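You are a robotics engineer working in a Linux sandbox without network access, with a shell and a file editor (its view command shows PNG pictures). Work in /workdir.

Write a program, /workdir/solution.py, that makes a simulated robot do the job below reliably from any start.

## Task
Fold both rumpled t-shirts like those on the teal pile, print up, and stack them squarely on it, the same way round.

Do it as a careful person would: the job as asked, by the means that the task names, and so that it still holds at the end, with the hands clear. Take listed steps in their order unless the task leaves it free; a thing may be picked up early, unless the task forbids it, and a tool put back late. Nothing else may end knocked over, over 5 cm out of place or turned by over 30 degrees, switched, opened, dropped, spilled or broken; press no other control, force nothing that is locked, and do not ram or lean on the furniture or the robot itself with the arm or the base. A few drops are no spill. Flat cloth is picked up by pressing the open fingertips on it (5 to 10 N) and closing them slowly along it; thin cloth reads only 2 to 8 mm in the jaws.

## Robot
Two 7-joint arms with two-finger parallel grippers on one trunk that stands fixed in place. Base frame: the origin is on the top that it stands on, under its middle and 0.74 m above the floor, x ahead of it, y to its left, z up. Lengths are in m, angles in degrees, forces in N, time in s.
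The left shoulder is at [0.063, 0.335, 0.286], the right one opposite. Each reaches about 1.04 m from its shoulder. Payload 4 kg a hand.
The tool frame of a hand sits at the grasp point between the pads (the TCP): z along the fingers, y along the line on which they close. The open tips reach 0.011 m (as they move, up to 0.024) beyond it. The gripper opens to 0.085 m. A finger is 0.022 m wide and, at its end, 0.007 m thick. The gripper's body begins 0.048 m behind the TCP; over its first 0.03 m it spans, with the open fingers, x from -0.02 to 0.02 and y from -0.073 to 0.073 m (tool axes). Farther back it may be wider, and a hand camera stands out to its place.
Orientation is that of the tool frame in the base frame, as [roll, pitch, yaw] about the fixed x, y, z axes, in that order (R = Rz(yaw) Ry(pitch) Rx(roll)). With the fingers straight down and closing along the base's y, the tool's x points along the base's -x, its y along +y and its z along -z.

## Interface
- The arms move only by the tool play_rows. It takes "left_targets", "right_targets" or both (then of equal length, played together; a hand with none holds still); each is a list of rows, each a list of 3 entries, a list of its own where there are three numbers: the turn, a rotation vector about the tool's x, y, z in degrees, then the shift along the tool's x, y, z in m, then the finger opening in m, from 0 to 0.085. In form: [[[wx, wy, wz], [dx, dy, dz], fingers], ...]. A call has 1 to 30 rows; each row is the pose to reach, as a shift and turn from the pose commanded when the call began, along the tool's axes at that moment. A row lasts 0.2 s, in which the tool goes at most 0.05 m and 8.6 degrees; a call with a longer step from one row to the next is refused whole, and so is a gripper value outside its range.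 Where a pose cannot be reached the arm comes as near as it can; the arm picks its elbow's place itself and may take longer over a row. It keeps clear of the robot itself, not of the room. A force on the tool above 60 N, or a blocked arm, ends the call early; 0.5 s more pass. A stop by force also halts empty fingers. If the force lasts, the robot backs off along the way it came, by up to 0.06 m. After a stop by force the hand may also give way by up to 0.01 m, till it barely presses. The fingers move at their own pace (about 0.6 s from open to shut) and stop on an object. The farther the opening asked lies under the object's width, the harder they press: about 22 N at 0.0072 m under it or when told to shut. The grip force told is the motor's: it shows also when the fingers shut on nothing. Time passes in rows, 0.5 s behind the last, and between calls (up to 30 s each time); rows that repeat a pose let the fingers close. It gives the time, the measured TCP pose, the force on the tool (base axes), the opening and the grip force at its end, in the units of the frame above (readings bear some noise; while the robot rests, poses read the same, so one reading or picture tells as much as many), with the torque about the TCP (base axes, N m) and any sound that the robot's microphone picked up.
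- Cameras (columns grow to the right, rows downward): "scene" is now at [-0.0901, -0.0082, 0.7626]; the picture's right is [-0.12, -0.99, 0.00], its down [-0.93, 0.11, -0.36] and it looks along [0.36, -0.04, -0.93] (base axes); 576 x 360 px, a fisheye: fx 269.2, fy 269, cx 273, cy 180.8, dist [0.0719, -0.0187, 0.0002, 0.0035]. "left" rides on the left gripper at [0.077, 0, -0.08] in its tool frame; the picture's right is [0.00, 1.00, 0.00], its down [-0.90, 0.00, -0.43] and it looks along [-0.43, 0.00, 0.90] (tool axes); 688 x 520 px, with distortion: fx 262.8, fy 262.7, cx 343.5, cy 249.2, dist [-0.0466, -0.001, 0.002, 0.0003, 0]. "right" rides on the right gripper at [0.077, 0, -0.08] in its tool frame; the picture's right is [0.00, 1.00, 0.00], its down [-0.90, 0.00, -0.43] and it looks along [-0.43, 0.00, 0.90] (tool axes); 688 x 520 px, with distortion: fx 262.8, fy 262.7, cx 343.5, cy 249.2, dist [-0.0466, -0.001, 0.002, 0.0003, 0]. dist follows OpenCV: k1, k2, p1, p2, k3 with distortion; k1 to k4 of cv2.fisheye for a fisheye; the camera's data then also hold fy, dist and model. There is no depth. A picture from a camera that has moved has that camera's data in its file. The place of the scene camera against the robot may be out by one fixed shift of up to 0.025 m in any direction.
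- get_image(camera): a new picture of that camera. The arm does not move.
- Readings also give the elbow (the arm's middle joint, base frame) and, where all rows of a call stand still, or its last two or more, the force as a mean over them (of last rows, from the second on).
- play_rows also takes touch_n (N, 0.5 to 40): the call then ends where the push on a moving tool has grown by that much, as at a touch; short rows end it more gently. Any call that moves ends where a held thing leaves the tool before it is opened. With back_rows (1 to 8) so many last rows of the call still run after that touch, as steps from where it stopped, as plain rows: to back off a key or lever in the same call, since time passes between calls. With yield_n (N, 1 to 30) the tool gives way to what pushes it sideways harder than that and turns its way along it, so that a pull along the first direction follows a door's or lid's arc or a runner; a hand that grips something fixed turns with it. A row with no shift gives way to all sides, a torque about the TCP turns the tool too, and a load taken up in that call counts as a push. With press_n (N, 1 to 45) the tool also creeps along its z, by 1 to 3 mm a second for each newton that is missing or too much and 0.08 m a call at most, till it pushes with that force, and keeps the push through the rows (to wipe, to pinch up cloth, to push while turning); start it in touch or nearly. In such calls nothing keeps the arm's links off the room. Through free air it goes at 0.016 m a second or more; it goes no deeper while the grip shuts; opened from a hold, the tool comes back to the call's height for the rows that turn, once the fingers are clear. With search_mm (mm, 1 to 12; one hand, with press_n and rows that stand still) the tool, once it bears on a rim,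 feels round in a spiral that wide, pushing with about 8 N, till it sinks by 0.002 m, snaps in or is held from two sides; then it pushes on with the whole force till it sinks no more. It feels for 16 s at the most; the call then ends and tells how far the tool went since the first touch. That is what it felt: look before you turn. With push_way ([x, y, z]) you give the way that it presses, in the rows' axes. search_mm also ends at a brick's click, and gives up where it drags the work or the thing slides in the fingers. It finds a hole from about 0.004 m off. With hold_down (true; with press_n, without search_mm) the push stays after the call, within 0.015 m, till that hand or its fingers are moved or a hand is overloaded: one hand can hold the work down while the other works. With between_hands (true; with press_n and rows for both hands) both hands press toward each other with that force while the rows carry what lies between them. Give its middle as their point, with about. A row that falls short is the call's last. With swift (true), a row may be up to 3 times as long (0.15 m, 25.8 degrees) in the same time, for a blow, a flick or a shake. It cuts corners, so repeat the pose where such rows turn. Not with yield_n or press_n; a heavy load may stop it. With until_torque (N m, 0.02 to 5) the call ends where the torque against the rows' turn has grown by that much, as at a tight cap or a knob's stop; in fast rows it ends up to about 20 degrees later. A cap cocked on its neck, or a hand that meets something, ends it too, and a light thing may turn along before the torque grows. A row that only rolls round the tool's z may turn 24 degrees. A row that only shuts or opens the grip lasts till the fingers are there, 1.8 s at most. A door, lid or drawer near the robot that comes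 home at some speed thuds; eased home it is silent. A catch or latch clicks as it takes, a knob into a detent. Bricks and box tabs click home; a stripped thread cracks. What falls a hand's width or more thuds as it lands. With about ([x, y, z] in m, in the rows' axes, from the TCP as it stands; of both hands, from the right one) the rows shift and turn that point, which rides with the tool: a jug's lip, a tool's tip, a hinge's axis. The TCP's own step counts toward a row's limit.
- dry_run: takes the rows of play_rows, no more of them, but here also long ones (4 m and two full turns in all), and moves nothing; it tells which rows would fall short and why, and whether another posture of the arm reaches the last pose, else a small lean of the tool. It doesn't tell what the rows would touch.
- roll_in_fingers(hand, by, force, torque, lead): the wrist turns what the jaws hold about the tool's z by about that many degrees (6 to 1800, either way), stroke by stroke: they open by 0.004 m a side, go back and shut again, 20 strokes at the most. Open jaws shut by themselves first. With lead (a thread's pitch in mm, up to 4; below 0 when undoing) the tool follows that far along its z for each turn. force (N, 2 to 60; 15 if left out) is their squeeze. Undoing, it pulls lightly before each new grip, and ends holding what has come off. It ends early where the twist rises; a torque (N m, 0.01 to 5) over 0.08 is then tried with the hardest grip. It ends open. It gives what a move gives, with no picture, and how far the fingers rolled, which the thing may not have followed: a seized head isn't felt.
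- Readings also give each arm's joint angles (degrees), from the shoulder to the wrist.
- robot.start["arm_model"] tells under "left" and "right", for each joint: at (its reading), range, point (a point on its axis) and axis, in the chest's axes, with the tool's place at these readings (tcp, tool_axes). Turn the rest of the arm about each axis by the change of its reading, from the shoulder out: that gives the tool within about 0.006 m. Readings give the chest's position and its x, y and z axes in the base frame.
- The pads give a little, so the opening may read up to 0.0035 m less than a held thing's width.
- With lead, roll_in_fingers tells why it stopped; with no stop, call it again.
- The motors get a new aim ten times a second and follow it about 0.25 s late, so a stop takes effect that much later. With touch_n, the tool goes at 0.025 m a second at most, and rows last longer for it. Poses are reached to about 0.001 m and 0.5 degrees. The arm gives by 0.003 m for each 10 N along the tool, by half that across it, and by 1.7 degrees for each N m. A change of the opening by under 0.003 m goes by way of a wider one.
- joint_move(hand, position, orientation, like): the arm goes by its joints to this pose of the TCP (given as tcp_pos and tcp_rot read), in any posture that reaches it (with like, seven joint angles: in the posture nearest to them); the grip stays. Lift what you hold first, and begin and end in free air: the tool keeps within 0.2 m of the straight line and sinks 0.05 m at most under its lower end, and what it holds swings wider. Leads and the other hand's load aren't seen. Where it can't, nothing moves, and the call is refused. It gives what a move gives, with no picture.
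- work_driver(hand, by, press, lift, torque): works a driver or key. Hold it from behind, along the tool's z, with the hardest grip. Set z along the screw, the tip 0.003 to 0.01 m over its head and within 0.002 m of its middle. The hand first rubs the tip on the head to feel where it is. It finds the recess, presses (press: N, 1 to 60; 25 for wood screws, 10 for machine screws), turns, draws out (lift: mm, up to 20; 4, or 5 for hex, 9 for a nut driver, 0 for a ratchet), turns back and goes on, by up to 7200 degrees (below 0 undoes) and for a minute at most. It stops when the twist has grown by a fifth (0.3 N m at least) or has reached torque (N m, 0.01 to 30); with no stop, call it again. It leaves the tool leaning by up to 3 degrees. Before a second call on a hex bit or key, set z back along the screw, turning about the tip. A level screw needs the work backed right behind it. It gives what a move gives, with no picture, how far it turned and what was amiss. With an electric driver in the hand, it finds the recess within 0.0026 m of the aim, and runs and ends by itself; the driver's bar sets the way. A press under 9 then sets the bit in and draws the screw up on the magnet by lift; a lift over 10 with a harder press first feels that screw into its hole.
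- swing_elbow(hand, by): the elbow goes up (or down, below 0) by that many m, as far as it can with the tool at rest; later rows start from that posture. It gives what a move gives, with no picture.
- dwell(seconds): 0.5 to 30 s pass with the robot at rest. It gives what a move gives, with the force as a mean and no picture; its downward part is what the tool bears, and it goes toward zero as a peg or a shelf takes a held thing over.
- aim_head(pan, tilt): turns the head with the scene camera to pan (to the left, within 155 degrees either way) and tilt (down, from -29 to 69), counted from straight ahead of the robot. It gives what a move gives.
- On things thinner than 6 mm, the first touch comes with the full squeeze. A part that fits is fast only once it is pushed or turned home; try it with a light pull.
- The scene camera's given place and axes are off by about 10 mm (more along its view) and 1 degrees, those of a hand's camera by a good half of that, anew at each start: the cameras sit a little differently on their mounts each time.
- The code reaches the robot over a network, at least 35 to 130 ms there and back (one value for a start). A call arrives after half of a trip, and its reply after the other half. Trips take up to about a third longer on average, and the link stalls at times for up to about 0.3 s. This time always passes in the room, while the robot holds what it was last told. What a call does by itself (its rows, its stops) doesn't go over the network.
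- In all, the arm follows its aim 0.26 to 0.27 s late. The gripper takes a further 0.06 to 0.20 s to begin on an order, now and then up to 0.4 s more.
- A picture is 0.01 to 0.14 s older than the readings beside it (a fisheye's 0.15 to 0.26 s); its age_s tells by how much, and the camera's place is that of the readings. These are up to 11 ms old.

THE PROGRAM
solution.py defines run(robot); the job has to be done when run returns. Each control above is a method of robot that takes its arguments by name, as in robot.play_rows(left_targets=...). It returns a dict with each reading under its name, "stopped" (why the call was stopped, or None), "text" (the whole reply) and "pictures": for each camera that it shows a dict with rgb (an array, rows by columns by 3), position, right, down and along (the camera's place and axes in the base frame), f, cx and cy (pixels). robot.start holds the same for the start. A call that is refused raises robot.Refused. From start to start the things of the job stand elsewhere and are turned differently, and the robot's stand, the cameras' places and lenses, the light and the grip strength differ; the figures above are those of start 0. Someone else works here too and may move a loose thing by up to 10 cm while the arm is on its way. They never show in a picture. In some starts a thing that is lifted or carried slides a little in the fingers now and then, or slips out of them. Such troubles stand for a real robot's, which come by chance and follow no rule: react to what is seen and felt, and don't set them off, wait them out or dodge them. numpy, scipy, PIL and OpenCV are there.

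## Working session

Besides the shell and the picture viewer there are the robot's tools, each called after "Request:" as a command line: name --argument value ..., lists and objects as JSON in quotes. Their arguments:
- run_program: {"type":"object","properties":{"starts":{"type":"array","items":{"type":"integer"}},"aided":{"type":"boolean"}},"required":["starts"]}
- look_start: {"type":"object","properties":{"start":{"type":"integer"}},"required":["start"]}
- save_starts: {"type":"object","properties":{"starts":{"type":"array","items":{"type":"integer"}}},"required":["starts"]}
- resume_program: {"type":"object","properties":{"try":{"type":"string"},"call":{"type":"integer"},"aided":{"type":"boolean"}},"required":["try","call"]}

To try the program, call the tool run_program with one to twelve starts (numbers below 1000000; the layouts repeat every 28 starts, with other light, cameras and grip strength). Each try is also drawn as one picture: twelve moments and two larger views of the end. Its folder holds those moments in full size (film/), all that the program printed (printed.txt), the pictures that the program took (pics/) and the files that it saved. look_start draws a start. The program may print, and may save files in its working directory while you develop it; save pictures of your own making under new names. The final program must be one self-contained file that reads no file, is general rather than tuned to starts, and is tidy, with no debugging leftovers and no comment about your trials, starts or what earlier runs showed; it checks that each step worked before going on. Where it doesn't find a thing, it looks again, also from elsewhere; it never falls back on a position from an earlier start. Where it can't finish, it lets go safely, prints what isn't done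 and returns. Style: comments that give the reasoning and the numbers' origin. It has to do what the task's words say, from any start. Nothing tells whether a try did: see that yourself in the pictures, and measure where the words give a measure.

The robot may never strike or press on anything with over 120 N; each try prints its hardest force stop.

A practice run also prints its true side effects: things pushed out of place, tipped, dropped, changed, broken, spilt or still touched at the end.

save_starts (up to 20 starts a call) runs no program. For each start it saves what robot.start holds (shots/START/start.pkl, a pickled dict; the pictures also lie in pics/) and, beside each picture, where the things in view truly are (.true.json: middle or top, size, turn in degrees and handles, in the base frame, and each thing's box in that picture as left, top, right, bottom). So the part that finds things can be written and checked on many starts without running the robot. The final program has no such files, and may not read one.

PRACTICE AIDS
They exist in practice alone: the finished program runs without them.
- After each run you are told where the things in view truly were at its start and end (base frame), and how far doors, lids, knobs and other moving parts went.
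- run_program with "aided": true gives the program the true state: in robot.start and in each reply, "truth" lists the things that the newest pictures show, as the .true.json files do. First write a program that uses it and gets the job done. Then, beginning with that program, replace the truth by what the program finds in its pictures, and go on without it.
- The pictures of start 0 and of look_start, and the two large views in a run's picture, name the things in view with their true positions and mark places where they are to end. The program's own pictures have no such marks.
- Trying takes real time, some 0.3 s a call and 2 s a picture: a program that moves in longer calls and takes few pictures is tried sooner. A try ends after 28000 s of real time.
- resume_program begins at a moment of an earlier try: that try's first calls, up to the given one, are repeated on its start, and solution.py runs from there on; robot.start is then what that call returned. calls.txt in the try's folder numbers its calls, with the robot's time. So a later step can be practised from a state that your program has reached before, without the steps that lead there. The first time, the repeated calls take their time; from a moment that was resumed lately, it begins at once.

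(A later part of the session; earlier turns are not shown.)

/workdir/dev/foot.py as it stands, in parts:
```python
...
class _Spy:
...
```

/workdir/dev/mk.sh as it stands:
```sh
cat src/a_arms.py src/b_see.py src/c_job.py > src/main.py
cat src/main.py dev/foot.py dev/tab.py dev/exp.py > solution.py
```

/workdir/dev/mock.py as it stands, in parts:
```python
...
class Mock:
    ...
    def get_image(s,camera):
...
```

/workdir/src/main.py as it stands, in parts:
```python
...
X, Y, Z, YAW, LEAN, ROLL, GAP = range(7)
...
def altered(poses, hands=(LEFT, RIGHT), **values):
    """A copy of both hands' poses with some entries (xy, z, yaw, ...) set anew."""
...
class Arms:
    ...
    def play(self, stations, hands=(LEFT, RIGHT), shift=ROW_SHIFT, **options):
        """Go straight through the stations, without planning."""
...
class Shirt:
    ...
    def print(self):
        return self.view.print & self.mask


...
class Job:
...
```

```bash
cd /workdir; cat src/b_see.py; cat dev/foot.py; cat dev/tab.py | cut -c1-300
```

```text
# ---------------------------------------------------------------------------- seeing

# Pictures are laid onto a map of the table with cells of 2 mm, about one pixel of a
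# hand camera from where it overlooks a whole shirt.
CELL = 0.002
MAP_ORIGIN = np.array([-0.12, -0.9])
MAP = MAP_ORIGIN + CELL * np.moveaxis(np.indices((420, 710)), 0, -1)
CLOTH_HEIGHT = 0.005            # of the outline of a shirt that lies on the table
SHIRT_AREA = 0.015              # less than even a heap covers; a flat shirt covers 0.13
BEAR_AREA = 0.005               # a little under what the print's cream face covers


def sample(field, points):
    """A map's values at points of the table."""
    cells = np.moveaxis((np.asarray(points) - MAP_ORIGIN) / CELL, -1, 0)
    return ndi.map_coordinates(field, cells.reshape(2, -1), order=1, mode="nearest").reshape(cells.shape[1:])


def depth_map(mask):
    """How far each cell lies inside the mask; negative outside it."""
    def distance(cells):
        return cv2.distanceTransform(cells.astype("u1"), cv2.DIST_L2, 5)
    return CELL * np.where(mask, distance(mask) - 0.5, 0.5 - distance(~mask))


def blobs(mask, least_area):
    """The mask's connected parts, largest first."""
    labels, _ = ndi.label(mask)
    areas = np.bincount(labels.ravel())[1:] * CELL**2
    return [labels == index + 1 for index in np.argsort(-areas) if areas[index] >= least_area]


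def area(mask):
    return mask.sum() * CELL**2


def middle(mask):
    return MAP[mask].mean(0)


def camera_pose(picture, mount):
    """The camera's place and axes, with its mount's shift and turn (rad) put right."""
    axes = np.column_stack([picture["right"], picture["down"], picture["along"]])
    return picture["position"] + axes @ mount[:3], axes @ Rotation.from_rotvec(mount[3:]).as_matrix()


class View:
    """A hand camera's picture laid onto the map at one height and sorted by colour."""

    def __init__(self, picture, mount, height, far_edge=np.inf):
        self.picture, self.height = picture, height
        position, axes = camera_pose(picture, mount)
        x, y, z = np.moveaxis((np.dstack([MAP, np.full(MAP.shape[:2], height)]) - position) @ axes, -1, 0)
        x, y = x / np.maximum(z, 1e-3), y / np.maximum(z, 1e-3)
        r2 = np.minimum(x * x + y * y, 5)
        k1, k2, p1, p2, k3 = picture["dist"]
        radial = 1 + r2 * (k1 + r2 * (k2 + r2 * k3))
        u = picture["cx"] + picture["f"] * (x * radial + 2 * p1 * x * y + p2 * (r2 + 2 * x * x))
        v = picture["cy"] + picture["fy"] * (y * radial + 2 * p2 * x * y + p1 * (r2 + 2 * y * y))
        self.seen = (r2 < 4.5) & (u > 2) & (u < picture["rgb"].shape[1] - 3) & (v > 2)
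        # The fingers hide the picture's lower half, but for the strip between them.
        self.seen &= (y < 0.11) | ((np.abs(x) < 0.3) & (y < 0.65))
        self.rgb = cv2.remap(cv2.GaussianBlur(picture["rgb"], (0, 0), 0.6),
                             u.astype("f4"), v.astype("f4"), cv2.INTER_LINEAR)

        # Colours are taken against the table's brown, which cancels light and colour cast.
        red, green, blue = np.moveaxis(self.rgb.astype("f4") + 1, -1, 0)
        brown = self.seen & (red > 1.12 * green) & (green > 1.1 * blue) & (green > 35)
        if brown.sum() < 200:
            raise Setback("the table is not in the picture")
        red, green, blue = (channel / np.median(channel[brown]) for channel in (red, green, blue))
        warm, cold = red / green, blue / green
        self.table = self.seen & (abs(warm - 1) < 0.1) & (abs(cold - 1) < 0.2) & (green < 1.4)
        # Only what is on the table counts, not the wall, the bin or the next table.
        top = ndi.binary_opening(self.table, iterations=2)
        across = MAP[top][:, 1]
        near = self.seen & (MAP[..., 0] < far_edge)
        near &= (MAP[..., 1] < across.max() + 0.03) & (MAP[..., 1] > across.min() - 0.03)
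        self.teal = ndi.binary_opening(near & (warm < 0.62) & (cold > 1.1) & (cold < 2.1))
        near &= depth_map(self.teal) > -0.05
        # A blurred border of teal and brown has the hue of cream, but is no brighter than both.
        around = cv2.blur(green * self.teal, (61, 61)) / (cv2.blur(self.teal.astype("f4"), (61, 61)) + 1e-6)
        bright = green > np.maximum(1.3, 1.25 * around)
        self.cream = ndi.binary_opening(near & bright & (warm > 0.62) & (warm < 0.9) & (cold < 1.36))
        self.purple = ndi.binary_opening(near & (warm > 0.85) & (cold > 1.9) & (green > 0.4))
        self.print = self.cream | self.purple
        self.cloth = ndi.binary_fill_holes(ndi.binary_closing(self.teal | self.print, iterations=2))

    def flower_near(self, point, within):
        """The middle of the print's purple flower nearest to the point, or None."""
        flowers = [middle(blob) for blob in blobs(self.purple, 0.0002)]
        flowers = [flower for flower in flowers if np.linalg.norm(flower - point) < within]
        return min(flowers, key=lambda flower: np.linalg.norm(flower - point), default=None)


@dataclass
class Frame:
    """A place on the table with a heading, and the size of the rectangle round it."""
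    centre: np.ndarray
    heading: float
    length: float = 0.0
    width: float = 0.0

    def axes(self):
        return np.array([unit(self.heading), unit(self.heading + 90)])

    def to_table(self, local):
        return self.centre + np.asarray(local) @ self.axes()

    def to_local(self, points):
        return (points - self.centre) @ self.axes().T

    def outside(self, points):
        """How far points lie outside the rectangle."""
        return (np.abs(self.to_local(points)) - [self.length / 2, self.width / 2]).max(-1)


def segment(start, end, count=12):
    return np.linspace(start, end, count)


def fit_frame(mask, guess, outline, sized=False):
    """Move the frame until its outline lies on the mask's; also how deep each point lies."""
    depth = depth_map(mask)

    def frame(values):
        size = values[3:] if sized else (guess.length, guess.width)
        return Frame(values[:2], np.degrees(values[2]), *size)

    def depths(values):
        return sample(depth, frame(values).to_table(outline(frame(values))))

    values = [*guess.centre, np.radians(guess.heading)] + [guess.length, guess.width] * sized
    # First roughly, then so that flaps and tucks of over 4 mm hardly count.
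    for scale in (0.02, 0.004):
        values = least_squares(depths, values, loss="cauchy", f_scale=scale, diff_step=1e-3,
                               x_scale=0.01, max_nfev=60).x
    return frame(values), depths(values)


def rectangle(frame):
    """Points on a folded shirt's four sides, short of its rounded corners."""
    half = np.array([frame.length, frame.width]) / 2
    sides = [segment((side, -0.75), (side, 0.75)) for side in SIDES]
    return half * np.concatenate(sides + [side[:, ::-1] for side in sides])


def folded_shirts(view):
    """Frames, headed to the collar, of all rectangles with the print; the neatest first."""
    found = []
    for face in blobs(ndi.binary_fill_holes(view.cream), BEAR_AREA / 2):
        flower = view.flower_near(middle(face), 0.07)
        if flower is not None:      # the flower sits on the bear's head, toward the collar
            guess = Frame((flower + middle(face)) / 2, bearing(flower - middle(face)), 0.19, 0.19)
            frame, depths = fit_frame(view.cloth, guess, rectangle, sized=True)
            if 0.14 < min(frame.length, frame.width) and max(frame.length, frame.width) < 0.25:
                found.append((np.abs(depths).mean(), frame))
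    return [frame for _, frame in sorted(found, key=lambda pair: pair[0])]


# The shirt as it lies flat, measured in pictures of it: along it from the middle toward
# the hem, and across it from the middle line.
HALF_LENGTH, HALF_BODY, HALF_SPAN = 0.195, 0.14, 0.22
SLEEVE_AREA = 0.0056
NECK = np.array([[-0.182, 0.0], [-0.185, 0.027], [-0.195, 0.047], [-0.15, 0.12]])


def neck_line(across):
    return np.interp(np.abs(across), NECK[:, 1], NECK[:, 0])


def shirt_outline(half_widths):
    """Hem, left side, right side and neck of a shirt whose sides are that far out."""
    left, right = half_widths
    hem = segment((HALF_LENGTH, 0.03 - right), (HALF_LENGTH, left - 0.03))
    # An unfolded side ends at the sleeve; a folded one runs on to the shoulder.
    sides = [segment((0.16, side * half), (0.0 if half > 0.12 else -0.14, side * half))
             for side, half in zip(SIDES, half_widths)]
    across = np.linspace(0.025 - right, left - 0.025, 12)
    return np.concatenate([hem, *sides, np.column_stack([neck_line(across), across])])


def fit_shirt(mask, heading, half_widths):
    """The shirt's frame, and how deep its four edges lie in the mask, point by point."""
    guess = Frame(middle(mask), heading)
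    guess.centre = guess.to_table([0, (half_widths[1] - half_widths[0]) / 2])
    frame, depths = fit_frame(mask, guess, lambda _: shirt_outline(half_widths))
    return frame, depths.reshape(4, -1)


def hull_corners(mask):
    hull = cv2.convexHull((1000 * MAP[mask]).astype("f4"))
    return cv2.approxPolyDP(hull, 12, True)[:, 0] / 1000


def inside_corner(mask, corner):
    """The point nearest to a corner that has cloth under a finger's width all round."""
    inner = MAP[depth_map(mask) >= 0.016]
    return inner[np.linalg.norm(inner - corner, axis=1).argmin()]


def end_corners(mask, way):
    """The corners of the end that points that way: the left one and the right one."""
    # Less than 45 degrees, so that a sleeve counts for less than the hem's corner.
    points = MAP[mask]
    return [inside_corner(mask, points[(points @ unit(way + 38 * side)).argmax()]) for side in SIDES]


def edge_along(mask, start, direction):
    """Where the mask ends on a line from a point in it, as a mean over a finger's width."""
    steps = np.arange(0, 0.3, 0.001)
    lines = start + steps[:, None, None] * unit(direction) + np.outer([-0.007, 0, 0.007], unit(direction + 90))
    return start + steps[(sample(mask.astype("f4"), lines) < 0.5).argmax(0)].mean() * unit(direction)


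# ===================== development only =====================
import time, pickle, traceback
_T0=time.time()
def _log(*a):
    with open('log.txt','a') as f: print(*a,file=f)

class _Spy:
    def __init__(s,r): s.r=r; s.start=r.start; s.Refused=r.Refused; s.n=0; s.t=0
    def __getattr__(s,name):
        f=getattr(s.r,name)
        def g(**k):
            s.n+=1; r=f(**k); s.t=r.get('t',s.t)
            if name=='get_image': return r
            if name=='dry_run': _log(f' #{s.n} dry',r['text'][:200].replace('\n',' | ')); return r
            o=f" #{s.n} t={r['t']} real={time.time()-_T0:.0f} "+' '.join(f'{a}={v}' for a,v in k.items() if 'targets' not in a)
            for h in HANDS:
                if h+'_targets' in k or name!='play_rows':
                    o+=f" |{h[0]}{len(k.get(h+'_targets',[]))} {np.round(r[h+'_tcp_pos'],3).tolist()} F{r[h+'_wrist_force']} w={r[h+'_gripper_width']*1000:.1f} g={r[h+'_finger_force']:.0f} j{np.round(r[h+'_joint angles']).astype(int).tolist()}".replace(', ',' ')
            for l in r['text'].split('\n'):
                if not any(l.startswith(k) for k in ('t:','left_','right_','chest','head','left joints','right joints')): o+='\n     !! '+l[:220]
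            _log(o); return r
        return g
_S={'n':0,'img':None,'name':None}
def _pt(p): return (int(round((MAP[0,-1,1]-p[1])/CELL)),int(round((MAP[-1,0,0]-p[0])/CELL)))
def _save(view,name):
    _S['n']+=1; _S['img']=np.ascontiguousarray(view.rgb[::-1,::-1,::-1]); _S['name']=f"v{_S['n']:02d}_{name}.png"; cv2.imwrite(_S['name'],_S['img'])
def _scene(job,name):
    _S['n']+=1; cv2.imwrite(f"s{_S['n']:02d}_{name}.jpg",job.robot.get_image(camera='scene')['pictures']['scene']['rgb'][:,:,::-1])
class _Done(Exception): pass
_Job=Job
class Job(_Job):
    steps=0; stage=''
    def view(s,*a,**k): s.lastview=_Job.view(s,*a,**k); return s.lastview
    def survey(s):
        if DEV.get('state'):
            st=DEV['state']; s.mounts=np.array(st[0]); s.room.far_edge,s.room.pile_top=st[1:3]; s.room.pile=Frame(np.array(st[3][:2]),*st[3][2:]); s.top=Frame(np.array(st[4][:2]),*st[4][2:]); s.stacked=st[5]; return
        _Job.survey(s); _log('SURVEY',s.room,np.round(s.mounts,4).tolist())
    def state(s):
        f=lambda p:[round(float(v),4) for v in (*p.centre,p.heading,p.length,p.width)]
        return [np.round(s.mounts,5).tolist(),round(float(s.room.far_edge),4),round(float(s.room.pile_top),4),f(s.room.pile),f(s.top),s.stacked]
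    def look_at_pile(s,*a,**k):
        keep=_S['img'],_S['name']
        try: r=_Job.look_at_pile(s,*a,**k); _log('PILE',np.round([*r.centre,r.heading,r.length,r.width],3).tolist()); return r
        finally: _save(s.lastview,'pile'); _S['img'],_S['name']=keep
    def next_step(s,shirt,progress):
        stage=progress.stage+str(progress.drawings or '')+'s'*len(progress.sides_in); _log('PROGRESS',progress)
        s.stage=stage; _save(shirt.view,stage.replace(' ','')); _log(f"STEP {stage} {_S['name']} call={s.robot.n} t={s.robot.t} area={area(shirt.mask):.3f} print={area(shirt.print):.4f} STATE={s.state()}")
        s.steps+=1
        if s.steps>DEV.get('steps',99) or DEV.get('stop')==(s.stacked,stage): raise _Done()
        return _Job.next_step(s,shirt,progress)
    def pinch(s,down,hands):
        for h in hands:
            d=unit(down[h,YAW]+90)*down[h,GAP]/2; e=unit(down[h,YAW])*0.011
            for k in (1,-1): cv2.line(_S['img'],_pt(down[h,:2]+k*d+e),_pt(down[h,:2]+k*d-e),(0,0,255) if h else (0,255,255),1)
        cv2.imwrite(_S['name'],_S['img']); _Job.pinch(s,down,hands)
        _log('PINCH',s.stage,np.round(down[hands][:,[0,1,3,4,5]],3).tolist(),'w',[round(1000*s.arms.width(h),1) for h in hands])
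    def stretch(s,*a):
        r=_Job.stretch(s,*a); _log('SPAN',round(r,3))
        return r
    def let_go(s,*a,**k):
        if DEV.get('scene') and s.stage in ('folded',): _scene(s,'letgo')
        return _Job.let_go(s,*a,**k)
    def do_shirt(s,*a,**k):
        st=DEV.pop('stage',None)
        if s.stacked>=DEV.get('shirts',2): raise _Done()
        return _Job.do_shirt(s,eval(st)) if st else _Job.do_shirt(s,*a,**k)
_fit=fit_frame
def fit_frame(mask,guess,outline,sized=False):
    f,d=_fit(mask,guess,outline,sized); _log('FIT',np.round([*f.centre,f.heading,f.length,f.width],3).tolist(),'mean',np.round(1000*d.reshape(4,-1).mean(1)).astype(int).tolist(),'abs',np.round(1000*abs(d).reshape(4,-1).mean(1)).astype(int).tolist()); return f,d
_ss=sleeve_share
def sleeve_share(m,f,side):
    r=_ss(m,f,side); _log('SLEEVE',side,round(r,2)); return r
_run=run
def run(robot):
    global print
    import builtins
    real=builtins.print
    def print(*a,**k):
        if 'file' in k: return real(*a,**k)
        _log('PRINT',*a); real(*a)
    setup(robot)
    try: _run(_Spy(robot))
    except _Done: pass
    except Exception: _log(traceback.format_exc()); raise
TAB={0: ([0.5435, -0.0008, 0.3209, 0.5506, -0.4736, 0.2619], [(0.0, 0.218, 0.154), (0.0, 0.155, -0.59)]), 1: ([0.3754, 0.0214, 0.2733, 0.5479, -0.4991, 0.2627], [(-4.3, 0.234, 0.151), (1.4, 0.213, -0.562)]), 2: ([0.5421, 0.0373, 0.3207, 0.4895, -0.5345, 0.3283], [(18.6, 0.246, 0.122), (7.3, 0.145, -
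def which(robot):
    v=np.array(robot.start['left_tcp_pos']+robot.start['right_tcp_pos'])
    return min(TAB,key=lambda i:np.abs(v-TAB[i][0]).max())
def tf(i,k,p):
    th,x,y=TAB[i][1][k]; _,x0,y0=TAB[0][1][k]; t=np.radians(th)
    R=np.array([[np.cos(t),-np.sin(t)],[np.sin(t),np.cos(t)]])
    return R@(np.array(p)-[x0,y0])+[x,y]
```

```bash
cd /workdir; ls runs | tail -20; ls runs/017_start10 runs/017_start10/film; grep -E "STEP|PINCH|PILE" runs/017_start10/log.txt | cut -c1-170; cat runs/017_start10/printed.txt | head -40
```

```text
014_start5
014_start8
014_start9
015_start0
015_start1
015_start12
015_start17
015_start24
015_start5
015_start8
015_start9
016_start13
016_start15
016_start26
016_start3
017_start10
017_start14
017_start19
017_start4
017_start7
runs/017_start10:
calls.txt
film
film.png
log.txt
pics
printed.txt
solution.py
v01_pile.png
v02_rumpled.png
v03_open.png
v04_flat.png
v05_drawn1.png
v06_drawn2.png
v07_flats.png
v08_flatss.png
v09_foldedss.png
v10_pile.png
v11_pile.png
v12_rumpled.png
v13_open.png
v14_flat.png
v15_drawn1.png
v16_drawn2.png
v17_flats.png
v18_flatss.png
v19_foldedss.png
v20_pile.png
v21_pile.png

runs/017_start10/film:
00_0s.png
01_22s.png
02_45s.png
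03_73s.png
04_101s.png
05_123s.png
06_147s.png
07_175s.png
08_212s.png
09_265s.png
10_313s.png
11_357s.png
PILE [0.441, -0.198, 0.51, 0.185, 0.169]
STEP rumpled v02_rumpled.png call=17 t=33.2 area=0.060 print=0.0015 STATE=[[[0.00138, 0.00578, 0.00506, 0.00557, 0.00644, -0.00302], [0.00025, -0.00244, -0.00277, 0.00207
PINCH rumpled [[0.194, 0.326, 217.828, -30.0, 0.0], [0.326, 0.156, 217.828, 0.0, 0.0]] w [2.8, 4.3]
STEP open v03_open.png call=27 t=55.7 area=0.077 print=0.0000 STATE=[[[0.00138, 0.00578, 0.00506, 0.00557, 0.00644, -0.00302], [0.00025, -0.00244, -0.00277, 0.00207, -0.0
PINCH open [[0.45, 0.178, 181.548, 0.0, 0.0], [0.456, -0.044, 181.548, 0.0, 0.0]] w [5.1, 2.4]
STEP flat v04_flat.png call=37 t=77.4 area=0.095 print=0.0000 STATE=[[[0.00138, 0.00578, 0.00506, 0.00557, 0.00644, -0.00302], [0.00025, -0.00244, -0.00277, 0.00207, -0.0
PINCH flat [[0.276, 0.236, 271.561, 5.0, 0.0], [0.564, 0.2, 91.561, 5.0, 0.0]] w [4.9, 6.1]
STEP drawn1 v05_drawn1.png call=46 t=100.8 area=0.111 print=0.0000 STATE=[[[0.00138, 0.00578, 0.00506, 0.00557, 0.00644, -0.00302], [0.00025, -0.00244, -0.00277, 0.00207,
PINCH drawn1 [[0.306, -0.038, 181.84, 0.0, 0.0], [0.566, 0.058, 181.84, 15.0, 0.0]] w [2.6, 3.7]
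STEP drawn2 v06_drawn2.png call=54 t=115.0 area=0.111 print=0.0000 STATE=[[[0.00138, 0.00578, 0.00506, 0.00557, 0.00644, -0.00302], [0.00025, -0.00244, -0.00277, 0.00207,
PINCH drawn2 [[0.298, -0.121, 182.025, 0.0, 0.0], [0.562, -0.033, 182.025, 15.0, 0.0]] w [3.2, 5.2]
STEP flats v07_flats.png call=62 t=130.8 area=0.086 print=0.0000 STATE=[[[0.00138, 0.00578, 0.00506, 0.00557, 0.00644, -0.00302], [0.00025, -0.00244, -0.00277, 0.00207, -
PINCH flats [[0.301, 0.241, 183.092, 0.0, 0.0], [0.556, 0.196, 183.092, 10.0, 0.0]] w [3.5, 3.1]
STEP flatss v08_flatss.png call=70 t=147.1 area=0.063 print=0.0000 STATE=[[[0.00138, 0.00578, 0.00506, 0.00557, 0.00644, -0.00302], [0.00025, -0.00244, -0.00277, 0.00207,
PINCH flatss [[0.223, 0.127, 258.102, 0.0, 0.0], [0.231, 0.005, 108.102, -5.0, 0.0]] w [3.4, 7.8]
STEP foldedss v09_foldedss.png call=78 t=164.6 area=0.031 print=0.0031 STATE=[[[0.00138, 0.00578, 0.00506, 0.00557, 0.00644, -0.00302], [0.00025, -0.00244, -0.00277, 0.00
PILE [0.442, -0.198, 0.376, 0.185, 0.168]
PINCH foldedss [[0.403, 0.126, 275.293, -5.0, 4.0], [0.417, -0.002, 95.293, 0.0, -4.0]] w [8.2, 7.4]
PILE [0.453, -0.204, 0.215, 0.195, 0.178]
STEP rumpled v12_rumpled.png call=91 t=194.7 area=0.062 print=0.0002 STATE=[[[0.00138, 0.00578, 0.00506, 0.00557, 0.00644, -0.00302], [0.00025, -0.00244, -0.00277, 0.0020
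PINCH rumpled [[0.266, -0.396, 111.975, 10.0, 0.0], [0.358, -0.624, 201.975, 5.0, 0.0]] w [5.2, 4.2]
STEP open v13_open.png call=103 t=231.2 area=0.088 print=0.0000 STATE=[[[0.00138, 0.00578, 0.00506, 0.00557, 0.00644, -0.00302], [0.00025, -0.00244, -0.00277, 0.00207, -0
PINCH open [[0.476, 0.214, 170.764, 0.0, 0.0], [0.436, -0.032, 170.764, 0.0, 0.0]] w [4.3, 3.9]
STEP flat v14_flat.png call=113 t=253.6 area=0.109 print=0.0000 STATE=[[[0.00138, 0.00578, 0.00506, 0.00557, 0.00644, -0.00302], [0.00025, -0.00244, -0.00277, 0.00207, -0
PINCH flat [[0.324, 0.256, 179.611, 5.0, 0.0], [0.572, 0.196, 179.611, 20.0, 0.0]] w [7.0, 3.4]
STEP drawn1 v15_drawn1.png call=121 t=270.2 area=0.110 print=0.0000 STATE=[[[0.00138, 0.00578, 0.00506, 0.00557, 0.00644, -0.00302], [0.00025, -0.00244, -0.00277, 0.00207
PINCH drawn1 [[0.3, -0.012, 182.029, 0.0, 0.0], [0.57, 0.06, 182.029, 15.0, 0.0]] w [6.4, 5.5]
STEP drawn2 v16_drawn2.png call=129 t=284.8 area=0.110 print=0.0000 STATE=[[[0.00138, 0.00578, 0.00506, 0.00557, 0.00644, -0.00302], [0.00025, -0.00244, -0.00277, 0.00207
PINCH drawn2 [[0.297, -0.093, 178.614, 0.0, 0.0], [0.556, -0.038, 178.614, 10.0, 0.0]] w [4.8, 6.8]
STEP flats v17_flats.png call=137 t=300.3 area=0.084 print=0.0000 STATE=[[[0.00138, 0.00578, 0.00506, 0.00557, 0.00644, -0.00302], [0.00025, -0.00244, -0.00277, 0.00207, 
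PINCH flats [[0.316, 0.249, 177.942, 0.0, 0.0], [0.569, 0.19, 177.942, 15.0, 0.0]] w [3.4, 3.3]
STEP flatss v18_flatss.png call=145 t=317.6 area=0.058 print=0.0000 STATE=[[[0.00138, 0.00578, 0.00506, 0.00557, 0.00644, -0.00302], [0.00025, -0.00244, -0.00277, 0.00207
PINCH flatss [[0.232, 0.149, 253.372, 5.0, 0.0], [0.244, 0.037, 103.372, -10.0, 0.0]] w [5.4, 6.3]
STEP foldedss v19_foldedss.png call=153 t=336.9 area=0.030 print=0.0070 STATE=[[[0.00138, 0.00578, 0.00506, 0.00557, 0.00644, -0.00302], [0.00025, -0.00244, -0.00277, 0.0
PILE [0.452, -0.204, 0.14, 0.195, 0.178]
PINCH foldedss [[0.413, 0.148, 267.114, -5.0, 4.0], [0.406, 0.025, 87.114, 0.0, -4.0]] w [8.6, 9.1]
PILE [0.448, -0.201, -1.401, 0.193, 0.177]
```

View /workdir/runs/017_start10/film.png

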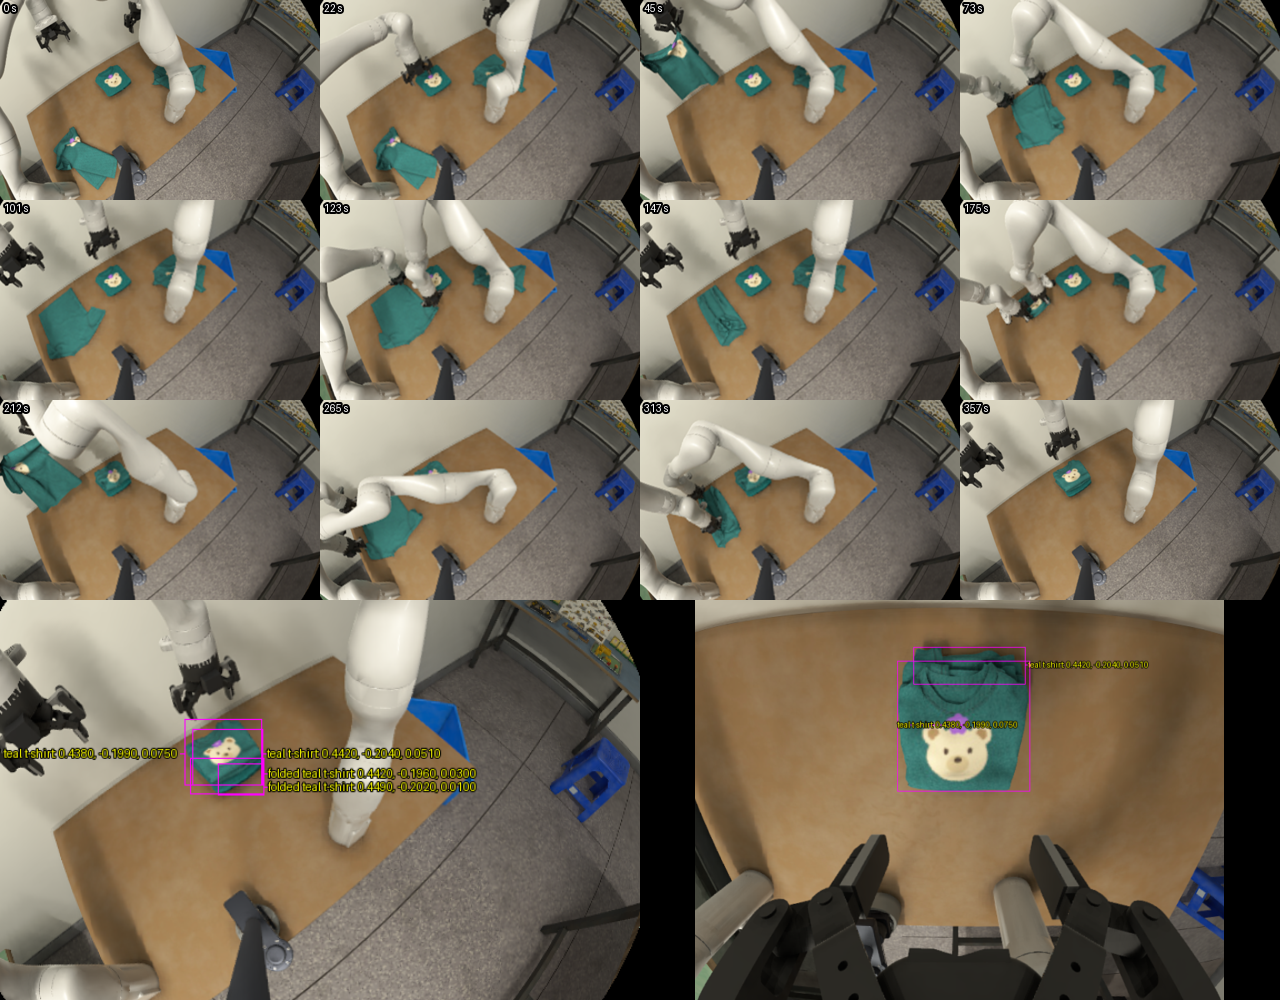

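```bash
cd /workdir; cat dev/sheet.py; cat dev/replay.py; cat > dev/zoom.py <<'EOF'
# close-ups of packets: python3 dev/zoom.py out.png cols glob...
import sys,glob,cv2,numpy as np,re
out,cols=sys.argv[1],int(sys.argv[2])
fs=[f for g in sys.argv[3:] for f in sorted(glob.glob(g))]
ims=[]
for f in fs:
    im=cv2.imread(f)
    # centre: pile or work place
    cx,cy=(0.443,-0.19) if 'pile' in f else (0.47,0.08) if 'fold' in f or 'pack' in f else (0.38,0.08)
    h=0.15 if ('pile' in f or 'fold' in f or 'pack' in f) else 0.26
    px=int((-0.9+0.002*709-cy)/0.002); py=int((-0.12+0.002*419-cx)/0.002); r=int(h/0.002)
    c=cv2.resize(im[max(py-r,0):py+r,px-r:px+r],(300,300),interpolation=cv2.INTER_CUBIC)
    cv2.putText(c,re.sub(r'runs/|start|\.png','',f),(2,12),0,0.42,(255,255,255),1)
    ims.append(c)
while len(ims)%cols: ims.append(np.zeros_like(ims[0]))
cv2.imwrite(out,np.vstack([np.hstack(ims[i:i+cols]) for i in range(0,len(ims),cols)]))
EOF
python3 dev/zoom.py /tmp/a.png 4 runs/017_start10/v08* runs/017_start10/v09* runs/017_start10/v10* runs/017_start10/v11* runs/017_start10/v18* runs/017_start10/v19* runs/017_start10/v20* runs/017_start10/v21*
```

```text
import sys,glob,cv2,numpy as np,os
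# usage: sheet.py out cols item...  item = run dir (all its v pictures from the 'first'-th on, one row) or a glob
out,cols=sys.argv[1],int(sys.argv[2])
W,H=int(os.environ.get('W',280)),int(os.environ.get('H',300)); skip=int(os.environ.get('SKIP',1))
def tile(f):
    c=np.zeros((H,W,3),'u1')
    if f is None: return c
    im=cv2.imread(f); b=os.path.basename(f)
    if b.startswith('v') and not os.environ.get('FULL'):
        hsv=cv2.cvtColor(im,cv2.COLOR_BGR2HSV); m=((hsv[...,0]>70)&(hsv[...,0]<100)&(hsv[...,1]>90)).astype('u1')
        n,l,st,ce=cv2.connectedComponentsWithStats(m); want=(360,130) if 'pile' in b else (210,200)
        ok=[k for k in range(1,n) if st[k,4]>2500] or [0]
        k=min(ok,key=lambda k:np.hypot(*(ce[k]-want))); x,y,w,h,_=st[k]; r=80 if 'pile' in b or ('folded' in b and max(w,h)<140) else 125
        cx,cy=x+w//2,y+h//2; rh=int(r*H/W); im=np.pad(im,((200,200),(200,200),(0,0)))[cy+200-rh:cy+200+rh,cx+200-r:cx+200+r]
    s=min(W/im.shape[1],H/im.shape[0]); im=cv2.resize(im,None,fx=s,fy=s,interpolation=cv2.INTER_CUBIC)[:H,:W]
    c[:im.shape[0],:im.shape[1]]=im
    cv2.putText(c,f.split('/')[-2].split('start')[1]+' '+b[:-4],(3,14),0,0.5,(255,255,255),1); return c
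fs=[]
for p in sys.argv[3:]:
    if os.path.isdir(p):
        g=sorted(glob.glob(p+'/v*.png'))[skip:]
        g=[f for i,f in enumerate(g) if not('pile' in f and i and 'folded' in g[i-1] and i+1<len(g) and not os.environ.get('ALL'))]
        fs+=g+[None]*(-len(g)%cols)
    else: fs+=sorted(glob.glob(p))
fs+=[None]*(-len(fs)%cols); ims=[tile(f) for f in fs]
cv2.imwrite(out,np.vstack([np.hstack(ims[i:i+cols]) for i in range(0,len(ims),cols)]))
"""Offline: load the picture + STATE of a STEP of a run and give Job/Shirt objects with a kinematic mock robot."""
import sys,re,glob,json,cv2,numpy as np,pickle
sys.path[:0]=['dev','src']
import main as M, mock
from scipy.spatial.transform import Rotation as R
def pics(run):
    fs=sorted(f for f in glob.glob(f'runs/{run}/pics/*.png') if not f.split('/')[-1].startswith('000'))
    calls=[int(l.split()[0]) for l in open(f'runs/{run}/calls.txt') if 'get_image' in l]
    return dict(zip(calls,fs)) if len(calls)==len(fs) else (print('mismatch',len(calls),len(fs)),dict(zip(calls,fs)))[1]
def picture(f):
    p={k:(np.array(v) if isinstance(v,list) else v) for k,v in json.load(open(f[:-4]+'.json')).items()}; p['rgb']=cv2.imread(f)[:,:,::-1].copy(); return p
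def steps(run):
    return [(m[1],m[2],int(m[3]),eval(m[4])) for m in (re.match(r'STEP (.*) (v\S+) call=(\d+).*STATE=(.*)',l) for l in open(f'runs/{run}/log.txt')) if m]
class Kin(mock.Mock):
    def __init__(s):
        s.start=pickle.load(open('shots/0/start.pkl','rb')); s.t=0
        s.p={h:np.array(s.start[h+'_tcp_pos']) for h in M.HANDS}; s.R={h:R.from_euler('xyz',s.start[h+'_tcp_rot'],degrees=True) for h in M.HANDS}; s.g={h:.085 for h in M.HANDS}
    def get_image(s,camera): return dict(s.reply(),pictures={camera:s.pic})
    def joint_move(s,**k): return s.reply()
def make(st,pic):
    r=Kin(); r.pic=pic; j=M.Job(r)
    j.mounts=np.array(st[0]); j.room.far_edge,j.room.pile_top=st[1:3]; j.room.pile=M.Frame(np.array(st[3][:2]),*st[3][2:]); j.top=M.Frame(np.array(st[4][:2]),*st[4][2:]); j.stacked=st[5]
    return j
def load(run,k):
    stage,name,call,st=steps(run)[k]; f=pics(run)[call]; j=make(st,picture(f)); hand=int('right' in f.split('/')[-1])
    pose=j.rest_pose(); j.arms.play([pose])
    v=j.view(hand); sh=M.Shirt(v,min(M.blobs(v.cloth&~j.hidden_by_pile(v),M.SHIRT_AREA),key=lambda b:np.linalg.norm(M.middle(b)-v.picture["position"][:2])))
    return j,sh,stage
```

View /tmp/a.png

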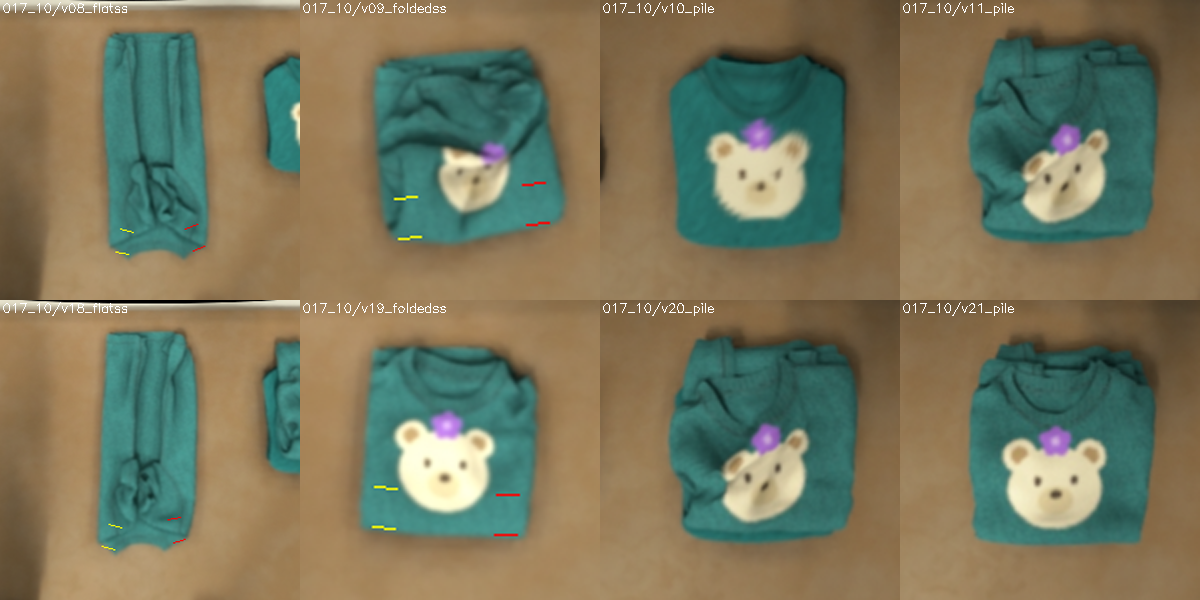

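```bash
cd /workdir; cat > /tmp/hf.py <<'EOF'
import glob,re
for d in sorted(glob.glob('runs/01[4567]_start*')):
    L=open(d+'/log.txt').read().split('\n')
    for i,l in enumerate(L):
        if l.startswith('PINCH flat'):
            # half fold if next STEP is folded
            nxt=next((m for m in L[i:] if m.startswith('STEP')),None)
            if nxt and 'STEP folded' in nxt:
                carry=next(m for m in L[i:] if m.startswith(' #'))
                w=re.findall(r'w=([\d.]+)',carry); F=re.findall(r'F\[([^\]]*)\]',carry)
                print(d[5:],nxt.split()[2],l[l.index('[['):],'->',w,re.search(r'print=\S+',nxt)[0])
EOF
python3 /tmp/hf.py; grep -n -A12 "STEP flatss v08" runs/017_start10/log.txt | cut -c1-330
```

```text
016_start15 v09_foldedaass.png [[0.249, 0.141, 255.487, -5.0, 0.0], [0.249, 0.009, 105.487, 0.0, 0.0]] w [3.0, 4.5] -> ['3.0', '4.3'] print=0.0064
016_start3 v09_foldedaass.png [[0.237, 0.138, 256.027, 0.0, 0.0], [0.238, 0.012, 106.027, -5.0, 0.0]] w [4.4, 4.3] -> ['2.1', '4.3'] print=0.0066
017_start10 v09_foldedss.png [[0.223, 0.127, 258.102, 0.0, 0.0], [0.231, 0.005, 108.102, -5.0, 0.0]] w [3.4, 7.8] -> ['1.4', '4.1'] print=0.0031
017_start10 v19_foldedss.png [[0.232, 0.149, 253.372, 5.0, 0.0], [0.244, 0.037, 103.372, -10.0, 0.0]] w [5.4, 6.3] -> ['5.3', '4.9'] print=0.0070
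017_start14 v09_foldedss.png [[0.257, 0.164, 253.199, 0.0, 0.0], [0.24, 0.029, 103.199, 0.0, 0.0]] w [5.0, 4.0] -> ['4.2', '4.0'] print=0.0044
017_start14 v24_foldedss.png [[0.241, 0.154, 251.731, 0.0, 0.0], [0.239, 0.03, 101.731, -5.0, 0.0]] w [4.4, 3.0] -> ['4.1', '2.9'] print=0.0064
017_start19 v11_foldedss.png [[0.244, 0.158, 250.751, 5.0, 0.0], [0.227, 0.043, 100.751, -10.0, 0.0]] w [4.3, 3.9] -> ['3.7', '3.7'] print=0.0067
017_start19 v23_foldedss.png [[0.243, 0.155, 252.216, 0.0, 0.0], [0.249, 0.03, 102.216, -5.0, 0.0]] w [4.3, 4.3] -> ['3.8', '4.3'] print=0.0066
017_start4 v11_foldedss.png [[0.23, 0.133, 257.605, 0.0, 0.0], [0.228, 0.006, 107.605, -5.0, 0.0]] w [3.8, 3.7] -> ['3.5', '3.1'] print=0.0065
017_start4 v21_foldedss.png [[0.235, 0.145, 255.98, 0.0, 0.0], [0.246, 0.024, 105.98, -5.0, 0.0]] w [5.3, 4.8] -> ['5.2', '4.7'] print=0.0068
017_start7 v09_foldedss.png [[0.23, 0.184, 256.538, 10.0, 0.0], [0.231, 0.062, 106.538, -10.0, 0.0]] w [4.2, 4.4] -> ['3.6', '4.4'] print=0.0062
017_start7 v21_foldedss.png [[0.227, 0.182, 257.117, 10.0, 0.0], [0.247, 0.059, 107.117, -10.0, 0.0]] w [4.0, 5.8] -> ['3.1', '3.7'] print=0.0058
94:STEP flatss v08_flatss.png call=70 t=147.1 area=0.063 print=0.0000 STATE=[[[0.00138, 0.00578, 0.00506, 0.00557, 0.00644, -0.00302], [0.00025, -0.00244, -0.00277, 0.00207, -0.00307, -0.0035]], 0.629, 0.0375, [0.4414, -0.1977, 0.5097, 0.1853, 0.1687], [0.4414, -0.1977, 0.5097, 0.1853, 0.1687], 0]
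95-FIT [0.45, 0.078, 3.129, 0.27, 0.167] mean [0, 49, 0, 0] abs [2, 49, 1, 1]
96-FIT [0.388, 0.037, -6.484, 0.0, 0.0] mean [-27, -5, -105, -9] abs [27, 6, 105, 12]
97-FIT [0.385, 0.045, -9.542, 0.0, 0.0] mean [-9, -8, -29, -7] abs [11, 9, 29, 8]
98-FIT [0.386, 0.12, 9.403, 0.0, 0.0] mean [-11, -47, -3, 0] abs [12, 47, 4, 7]
99-FIT [0.391, 0.075, 2.245, 0.0, 0.0] mean [-1, -1, -1, -1] abs [1, 1, 3, 2]
100- #71 t=151.8 real=726  |l14 [0.223 0.128 0.078] F[-0.1 0.0 0.1] w=40.1 g=0 j[49 20 -3 138 4 22 -134] |r14 [0.231 0.003 0.079] F[-0.6 0.1 0.7] w=40.6 g=0 j[65 28 7 121 -15 29 -118]
101- #73 t=153.4 real=733  |l3 [0.223 0.128 0.026] F[-1.0 0.4 2.1] w=40.3 g=0 j[51 31 0 141 4 8 -134] |r3 [0.231 0.002 0.028] F[0.5 -0.4 0.6] w=40.6 g=0 j[62 35 4 124 -18 19 -115]
102- #74 t=155.8 real=760 press_n=7.0 |l9 [0.224 0.127 0.028] F[2.2 -0.5 6.8] w=3.4 g=4 j[52 30 0 141 4 8 -134] |r9 [0.232 0.004 0.028] F[1.0 0.4 7.6] w=7.8 g=6 j[62 35 3 124 -18 19 -114]
103-PINCH flatss [[0.223, 0.127, 258.102, 0.0, 0.0], [0.231, 0.005, 108.102, -5.0, 0.0]] w [3.4, 7.8]
104- #75 t=158.9 real=795  |l12 [0.521 0.143 0.039] F[-0.4 -1.0 0.2] w=1.4 g=29 j[24 45 2 94 -3 42 -113] |r12 [0.528 0.017 0.04] F[-0.2 0.6 1.3] w=4.1 g=29 j[41 52 13 79 -19 50 -108]
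105- #76 t=160.7 real=811  |l4 [0.522 0.143 0.09] F[-0.3 0.8 1.2] w=34.9 g=0 j[24 40 3 93 -3 49 -113] |r4 [0.528 0.017 0.09] F[-0.1 -1.1 -0.5] w=35.0 g=0 j[42 47 14 77 -18 56 -109]
106- #77 t=164.6 real=819  |l16 [0.33 0.088 0.444] F[0.6 -0.4 0.8] w=85.1 g=0 j[27 5 -20 76 6 95 -46] |r16 [0.39 -0.199 0.294] F[0.8 0.5 -0.1] w=85.1 g=0 j[25 4 2 105 2 66 -24]
```

```bash
cd /workdir; W=210 H=230 python3 dev/sheet.py /tmp/a.png 6 runs/016_start15/v0[89]* runs/016_start3/v0[89]* runs/017_start10/v0[89]* runs/017_start10/v1[89]* runs/017_start14/v0[89]* runs/017_start14/v2[34]* runs/017_start19/v1[01]* runs/017_start19/v2[23]* runs/017_start4/v1[01]* runs/017_start4/v2[01]* runs/017_start7/v0[89]* runs/017_start7/v2[01]*
```

```text
(no output)
```

View /tmp/a.png

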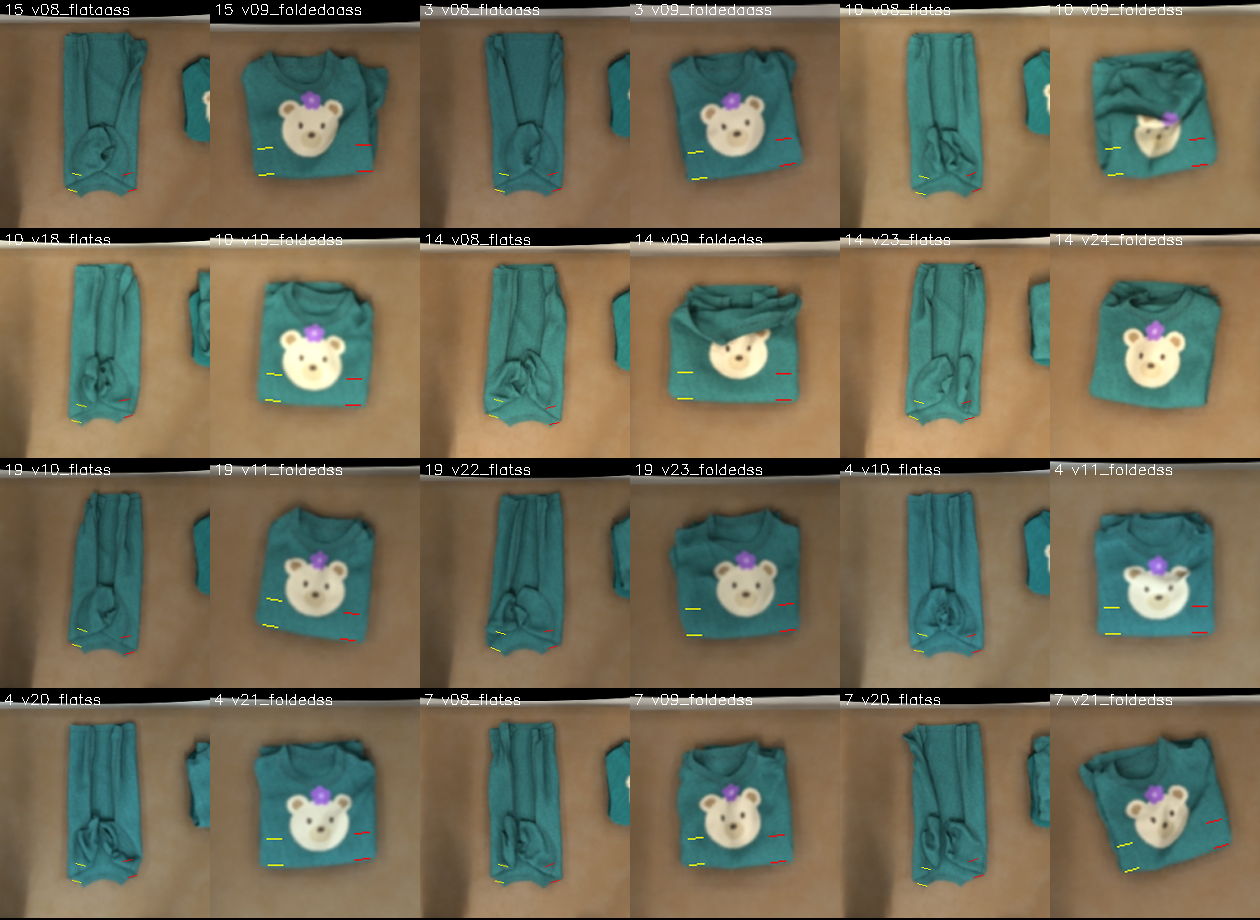

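```bash
cd /workdir; grep -n -A14 "STEP flatss v08" runs/017_start14/log.txt | grep "#" | cut -c1-250; grep -n -A14 "STEP flatss v20" runs/017_start7/log.txt | grep "#" | cut -c1-250;  sed -n 70,79p runs/017_start10/calls.txt | cut -c1-200
cat > dev/exp.py <<'EOF'
DEV={}
def setup(robot): pass
def shots(robot,tag):
    ims=[]
    for c in ('left','right','scene'):
        im=robot.get_image(camera=c)['pictures'][c]['rgb'][:,:,::-1]
        cv2.imwrite(f'x_{tag}_{c}.jpg',im)
def run(robot):
    robot=_Spy(robot); job=Job(robot); job.room.far_edge=0.629
    a=job.arms; a.pose[:,GAP]=0
    shots(robot,'0')
    opened=altered(a.pose,gap=0.035)
    a.play([opened,opened,altered(opened,z=opened[:,Z]+0.05)])
    shots(robot,'1')
    a.play([altered(a.pose,z=0.12)])
    shots(robot,'2')
EOF
sh dev/mk.sh
```

```text
99- #70 t=145.4 real=706  |l13 [0.258 0.165 0.077] F[-0.2 0.4 -0.4] w=40.0 g=0 j[52 21 16 139 -14 22 -97] |r13 [0.24 0.028 0.079] F[-0.2 0.2 -0.3] w=39.8 g=0 j[81 33 25 114 -21 38 -119]
100- #72 t=147.0 real=714  |l3 [0.257 0.165 0.027] F[0.8 -0.7 3.2] w=40.3 g=1 j[45 31 6 142 -21 9 -91] |r3 [0.24 0.028 0.028] F[0.5 0.5 0.8] w=39.8 g=0 j[77 39 20 116 -26 29 -115]
101- #73 t=149.4 real=741 press_n=7.0 |l9 [0.257 0.164 0.028] F[0.5 -0.5 7.6] w=5.0 g=38 j[44 30 6 142 -21 9 -91] |r9 [0.241 0.03 0.028] F[0.4 1.4 5.5] w=4.0 g=14 j[77 39 20 116 -26 29 -115]
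103- #74 t=152.4 real=778  |l12 [0.534 0.155 0.041] F[-0.4 0.1 2.7] w=4.2 g=38 j[33 46 21 94 -21 44 -91] |r12 [0.53 0.017 0.04] F[0.2 0.6 2.2] w=4.0 g=13 j[50 54 27 76 -26 56 -110]
104- #75 t=154.2 real=795  |l4 [0.534 0.154 0.091] F[-0.2 -0.3 -0.3] w=35.5 g=0 j[34 41 23 92 -19 51 -92] |r4 [0.529 0.017 0.089] F[0.1 0.8 0.6] w=35.1 g=0 j[51 50 28 74 -24 61 -111]
105- #76 t=157.9 real=811  |l15 [0.332 0.086 0.444] F[0.0 1.1 -0.2] w=85.0 g=0 j[48 5 4 77 3 95 -44] |r15 [0.387 -0.199 0.294] F[-0.6 0.3 0.1] w=85.2 g=0 j[37 4 14 106 1 66 -23]
232- #161 t=350.9 real=1735  |l15 [0.225 0.18 0.08] F[-0.1 -0.9 -0.4] w=40.3 g=0 j[60 20 10 140 10 27 -138] |r15 [0.247 0.053 0.077] F[-0.3 1.3 -0.6] w=40.5 g=0 j[56 31 -2 116 -15 27 -118]
233- #163 t=353.3 real=1744  |l3 [0.227 0.18 0.031] F[0.0 0.3 0.6] w=40.3 g=0 j[61 31 11 142 11 13 -139] |r3 [0.246 0.055 0.028] F[0.9 -0.6 1.7] w=40.5 g=0 j[55 38 -4 117 -16 19 -116]
234- #164 t=356.3 real=1769 press_n=7.0 |l9 [0.228 0.179 0.029] F[1.2 -0.8 8.0] w=4.0 g=9 j[61 31 11 142 10 13 -139] |r9 [0.248 0.057 0.029] F[0.2 1.1 7.5] w=5.8 g=5 j[56 38 -4 117 -16 18 -116]
236- #165 t=359.4 real=1796  |l12 [0.519 0.194 0.04] F[0.3 -0.2 2.2] w=3.1 g=7 j[20 43 6 99 -6 39 -103] |r12 [0.524 0.065 0.04] F[-0.5 0.2 2.7] w=3.7 g=34 j[42 54 8 72 -14 52 -117]
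237- #166 t=361.2 real=1811  |l4 [0.52 0.192 0.09] F[-0.7 0.4 -0.2] w=35.3 g=0 j[21 38 7 97 -6 46 -104] |r4 [0.523 0.064 0.088] F[0.5 -1.0 -0.3] w=34.6 g=0 j[43 50 9 71 -13 58 -118]
238- #167 t=365.1 real=1817  |l16 [0.333 0.137 0.444] F[0.0 -0.8 0.7] w=85.2 g=0 j[26 1 -12 81 3 95 -37] |r16 [0.388 -0.146 0.296] F[-0.2 0.0 0.6] w=85.0 g=0 j[27 8 -6 100 4 68 -34]
70 147.2 s get_image
71 151.8 s play_rows
72 151.8 s get_image
73 153.4 s play_rows
74 155.8 s play_rows
75 158.9 s play_rows
76 160.7 s play_rows
77 164.6 s play_rows
78 164.7 s get_image
79 165.1 s get_image
```

Request:
resume_program --try "017_start10" --call 75

```text
start 10: the program ran to its end; ended at 163 s after 11 calls; force stops 0; side effects: none; picture: runs/018_start10/film.png
truly, at the start (base frame, m): teal t-shirt middle [0.181, 0.19, 0.009]; teal t-shirt middle [0.216, -0.547, 0.009]; folded teal t-shirt middle [0.443, -0.196, 0.03], turned -89.0 degrees; folded teal t-shirt middle [0.45, -0.202, 0.01], turned -91.0 degrees
truly, at the end (base frame, m): teal t-shirt middle [0.456, 0.092, 0.016]; teal t-shirt middle [0.216, -0.547, 0.009]; folded teal t-shirt middle [0.443, -0.196, 0.03], turned -89.0 degrees; folded teal t-shirt middle [0.45, -0.202, 0.01], turned -91.0 degrees
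```

```bash
cd /workdir; cat > dev/xs.py <<'EOF'
import sys,glob,cv2,numpy as np
d=sys.argv[1]; tags=sorted({f.split('x_')[-1].rsplit('_',1)[0] for f in glob.glob(d+'/x_*')})
rows=[]
for t in tags:
    r=[]
    for c in ('left','right','scene'):
        im=cv2.imread(f'{d}/x_{t}_{c}.jpg')
        if im is None: continue
        if c=='scene': im=cv2.resize(im[40:260,20:300],None,fx=1.5,fy=1.5,interpolation=cv2.INTER_CUBIC)
        else: im=cv2.resize(im,(436,330))
        cv2.putText(im,t+c,(3,14),0,0.5,(255,255,255),1); r.append(im)
    rows.append(np.hstack(r))
cv2.imwrite('/tmp/a.png',np.vstack(rows))
EOF
python3 dev/xs.py runs/018_start10
```

```text
(no output)
```

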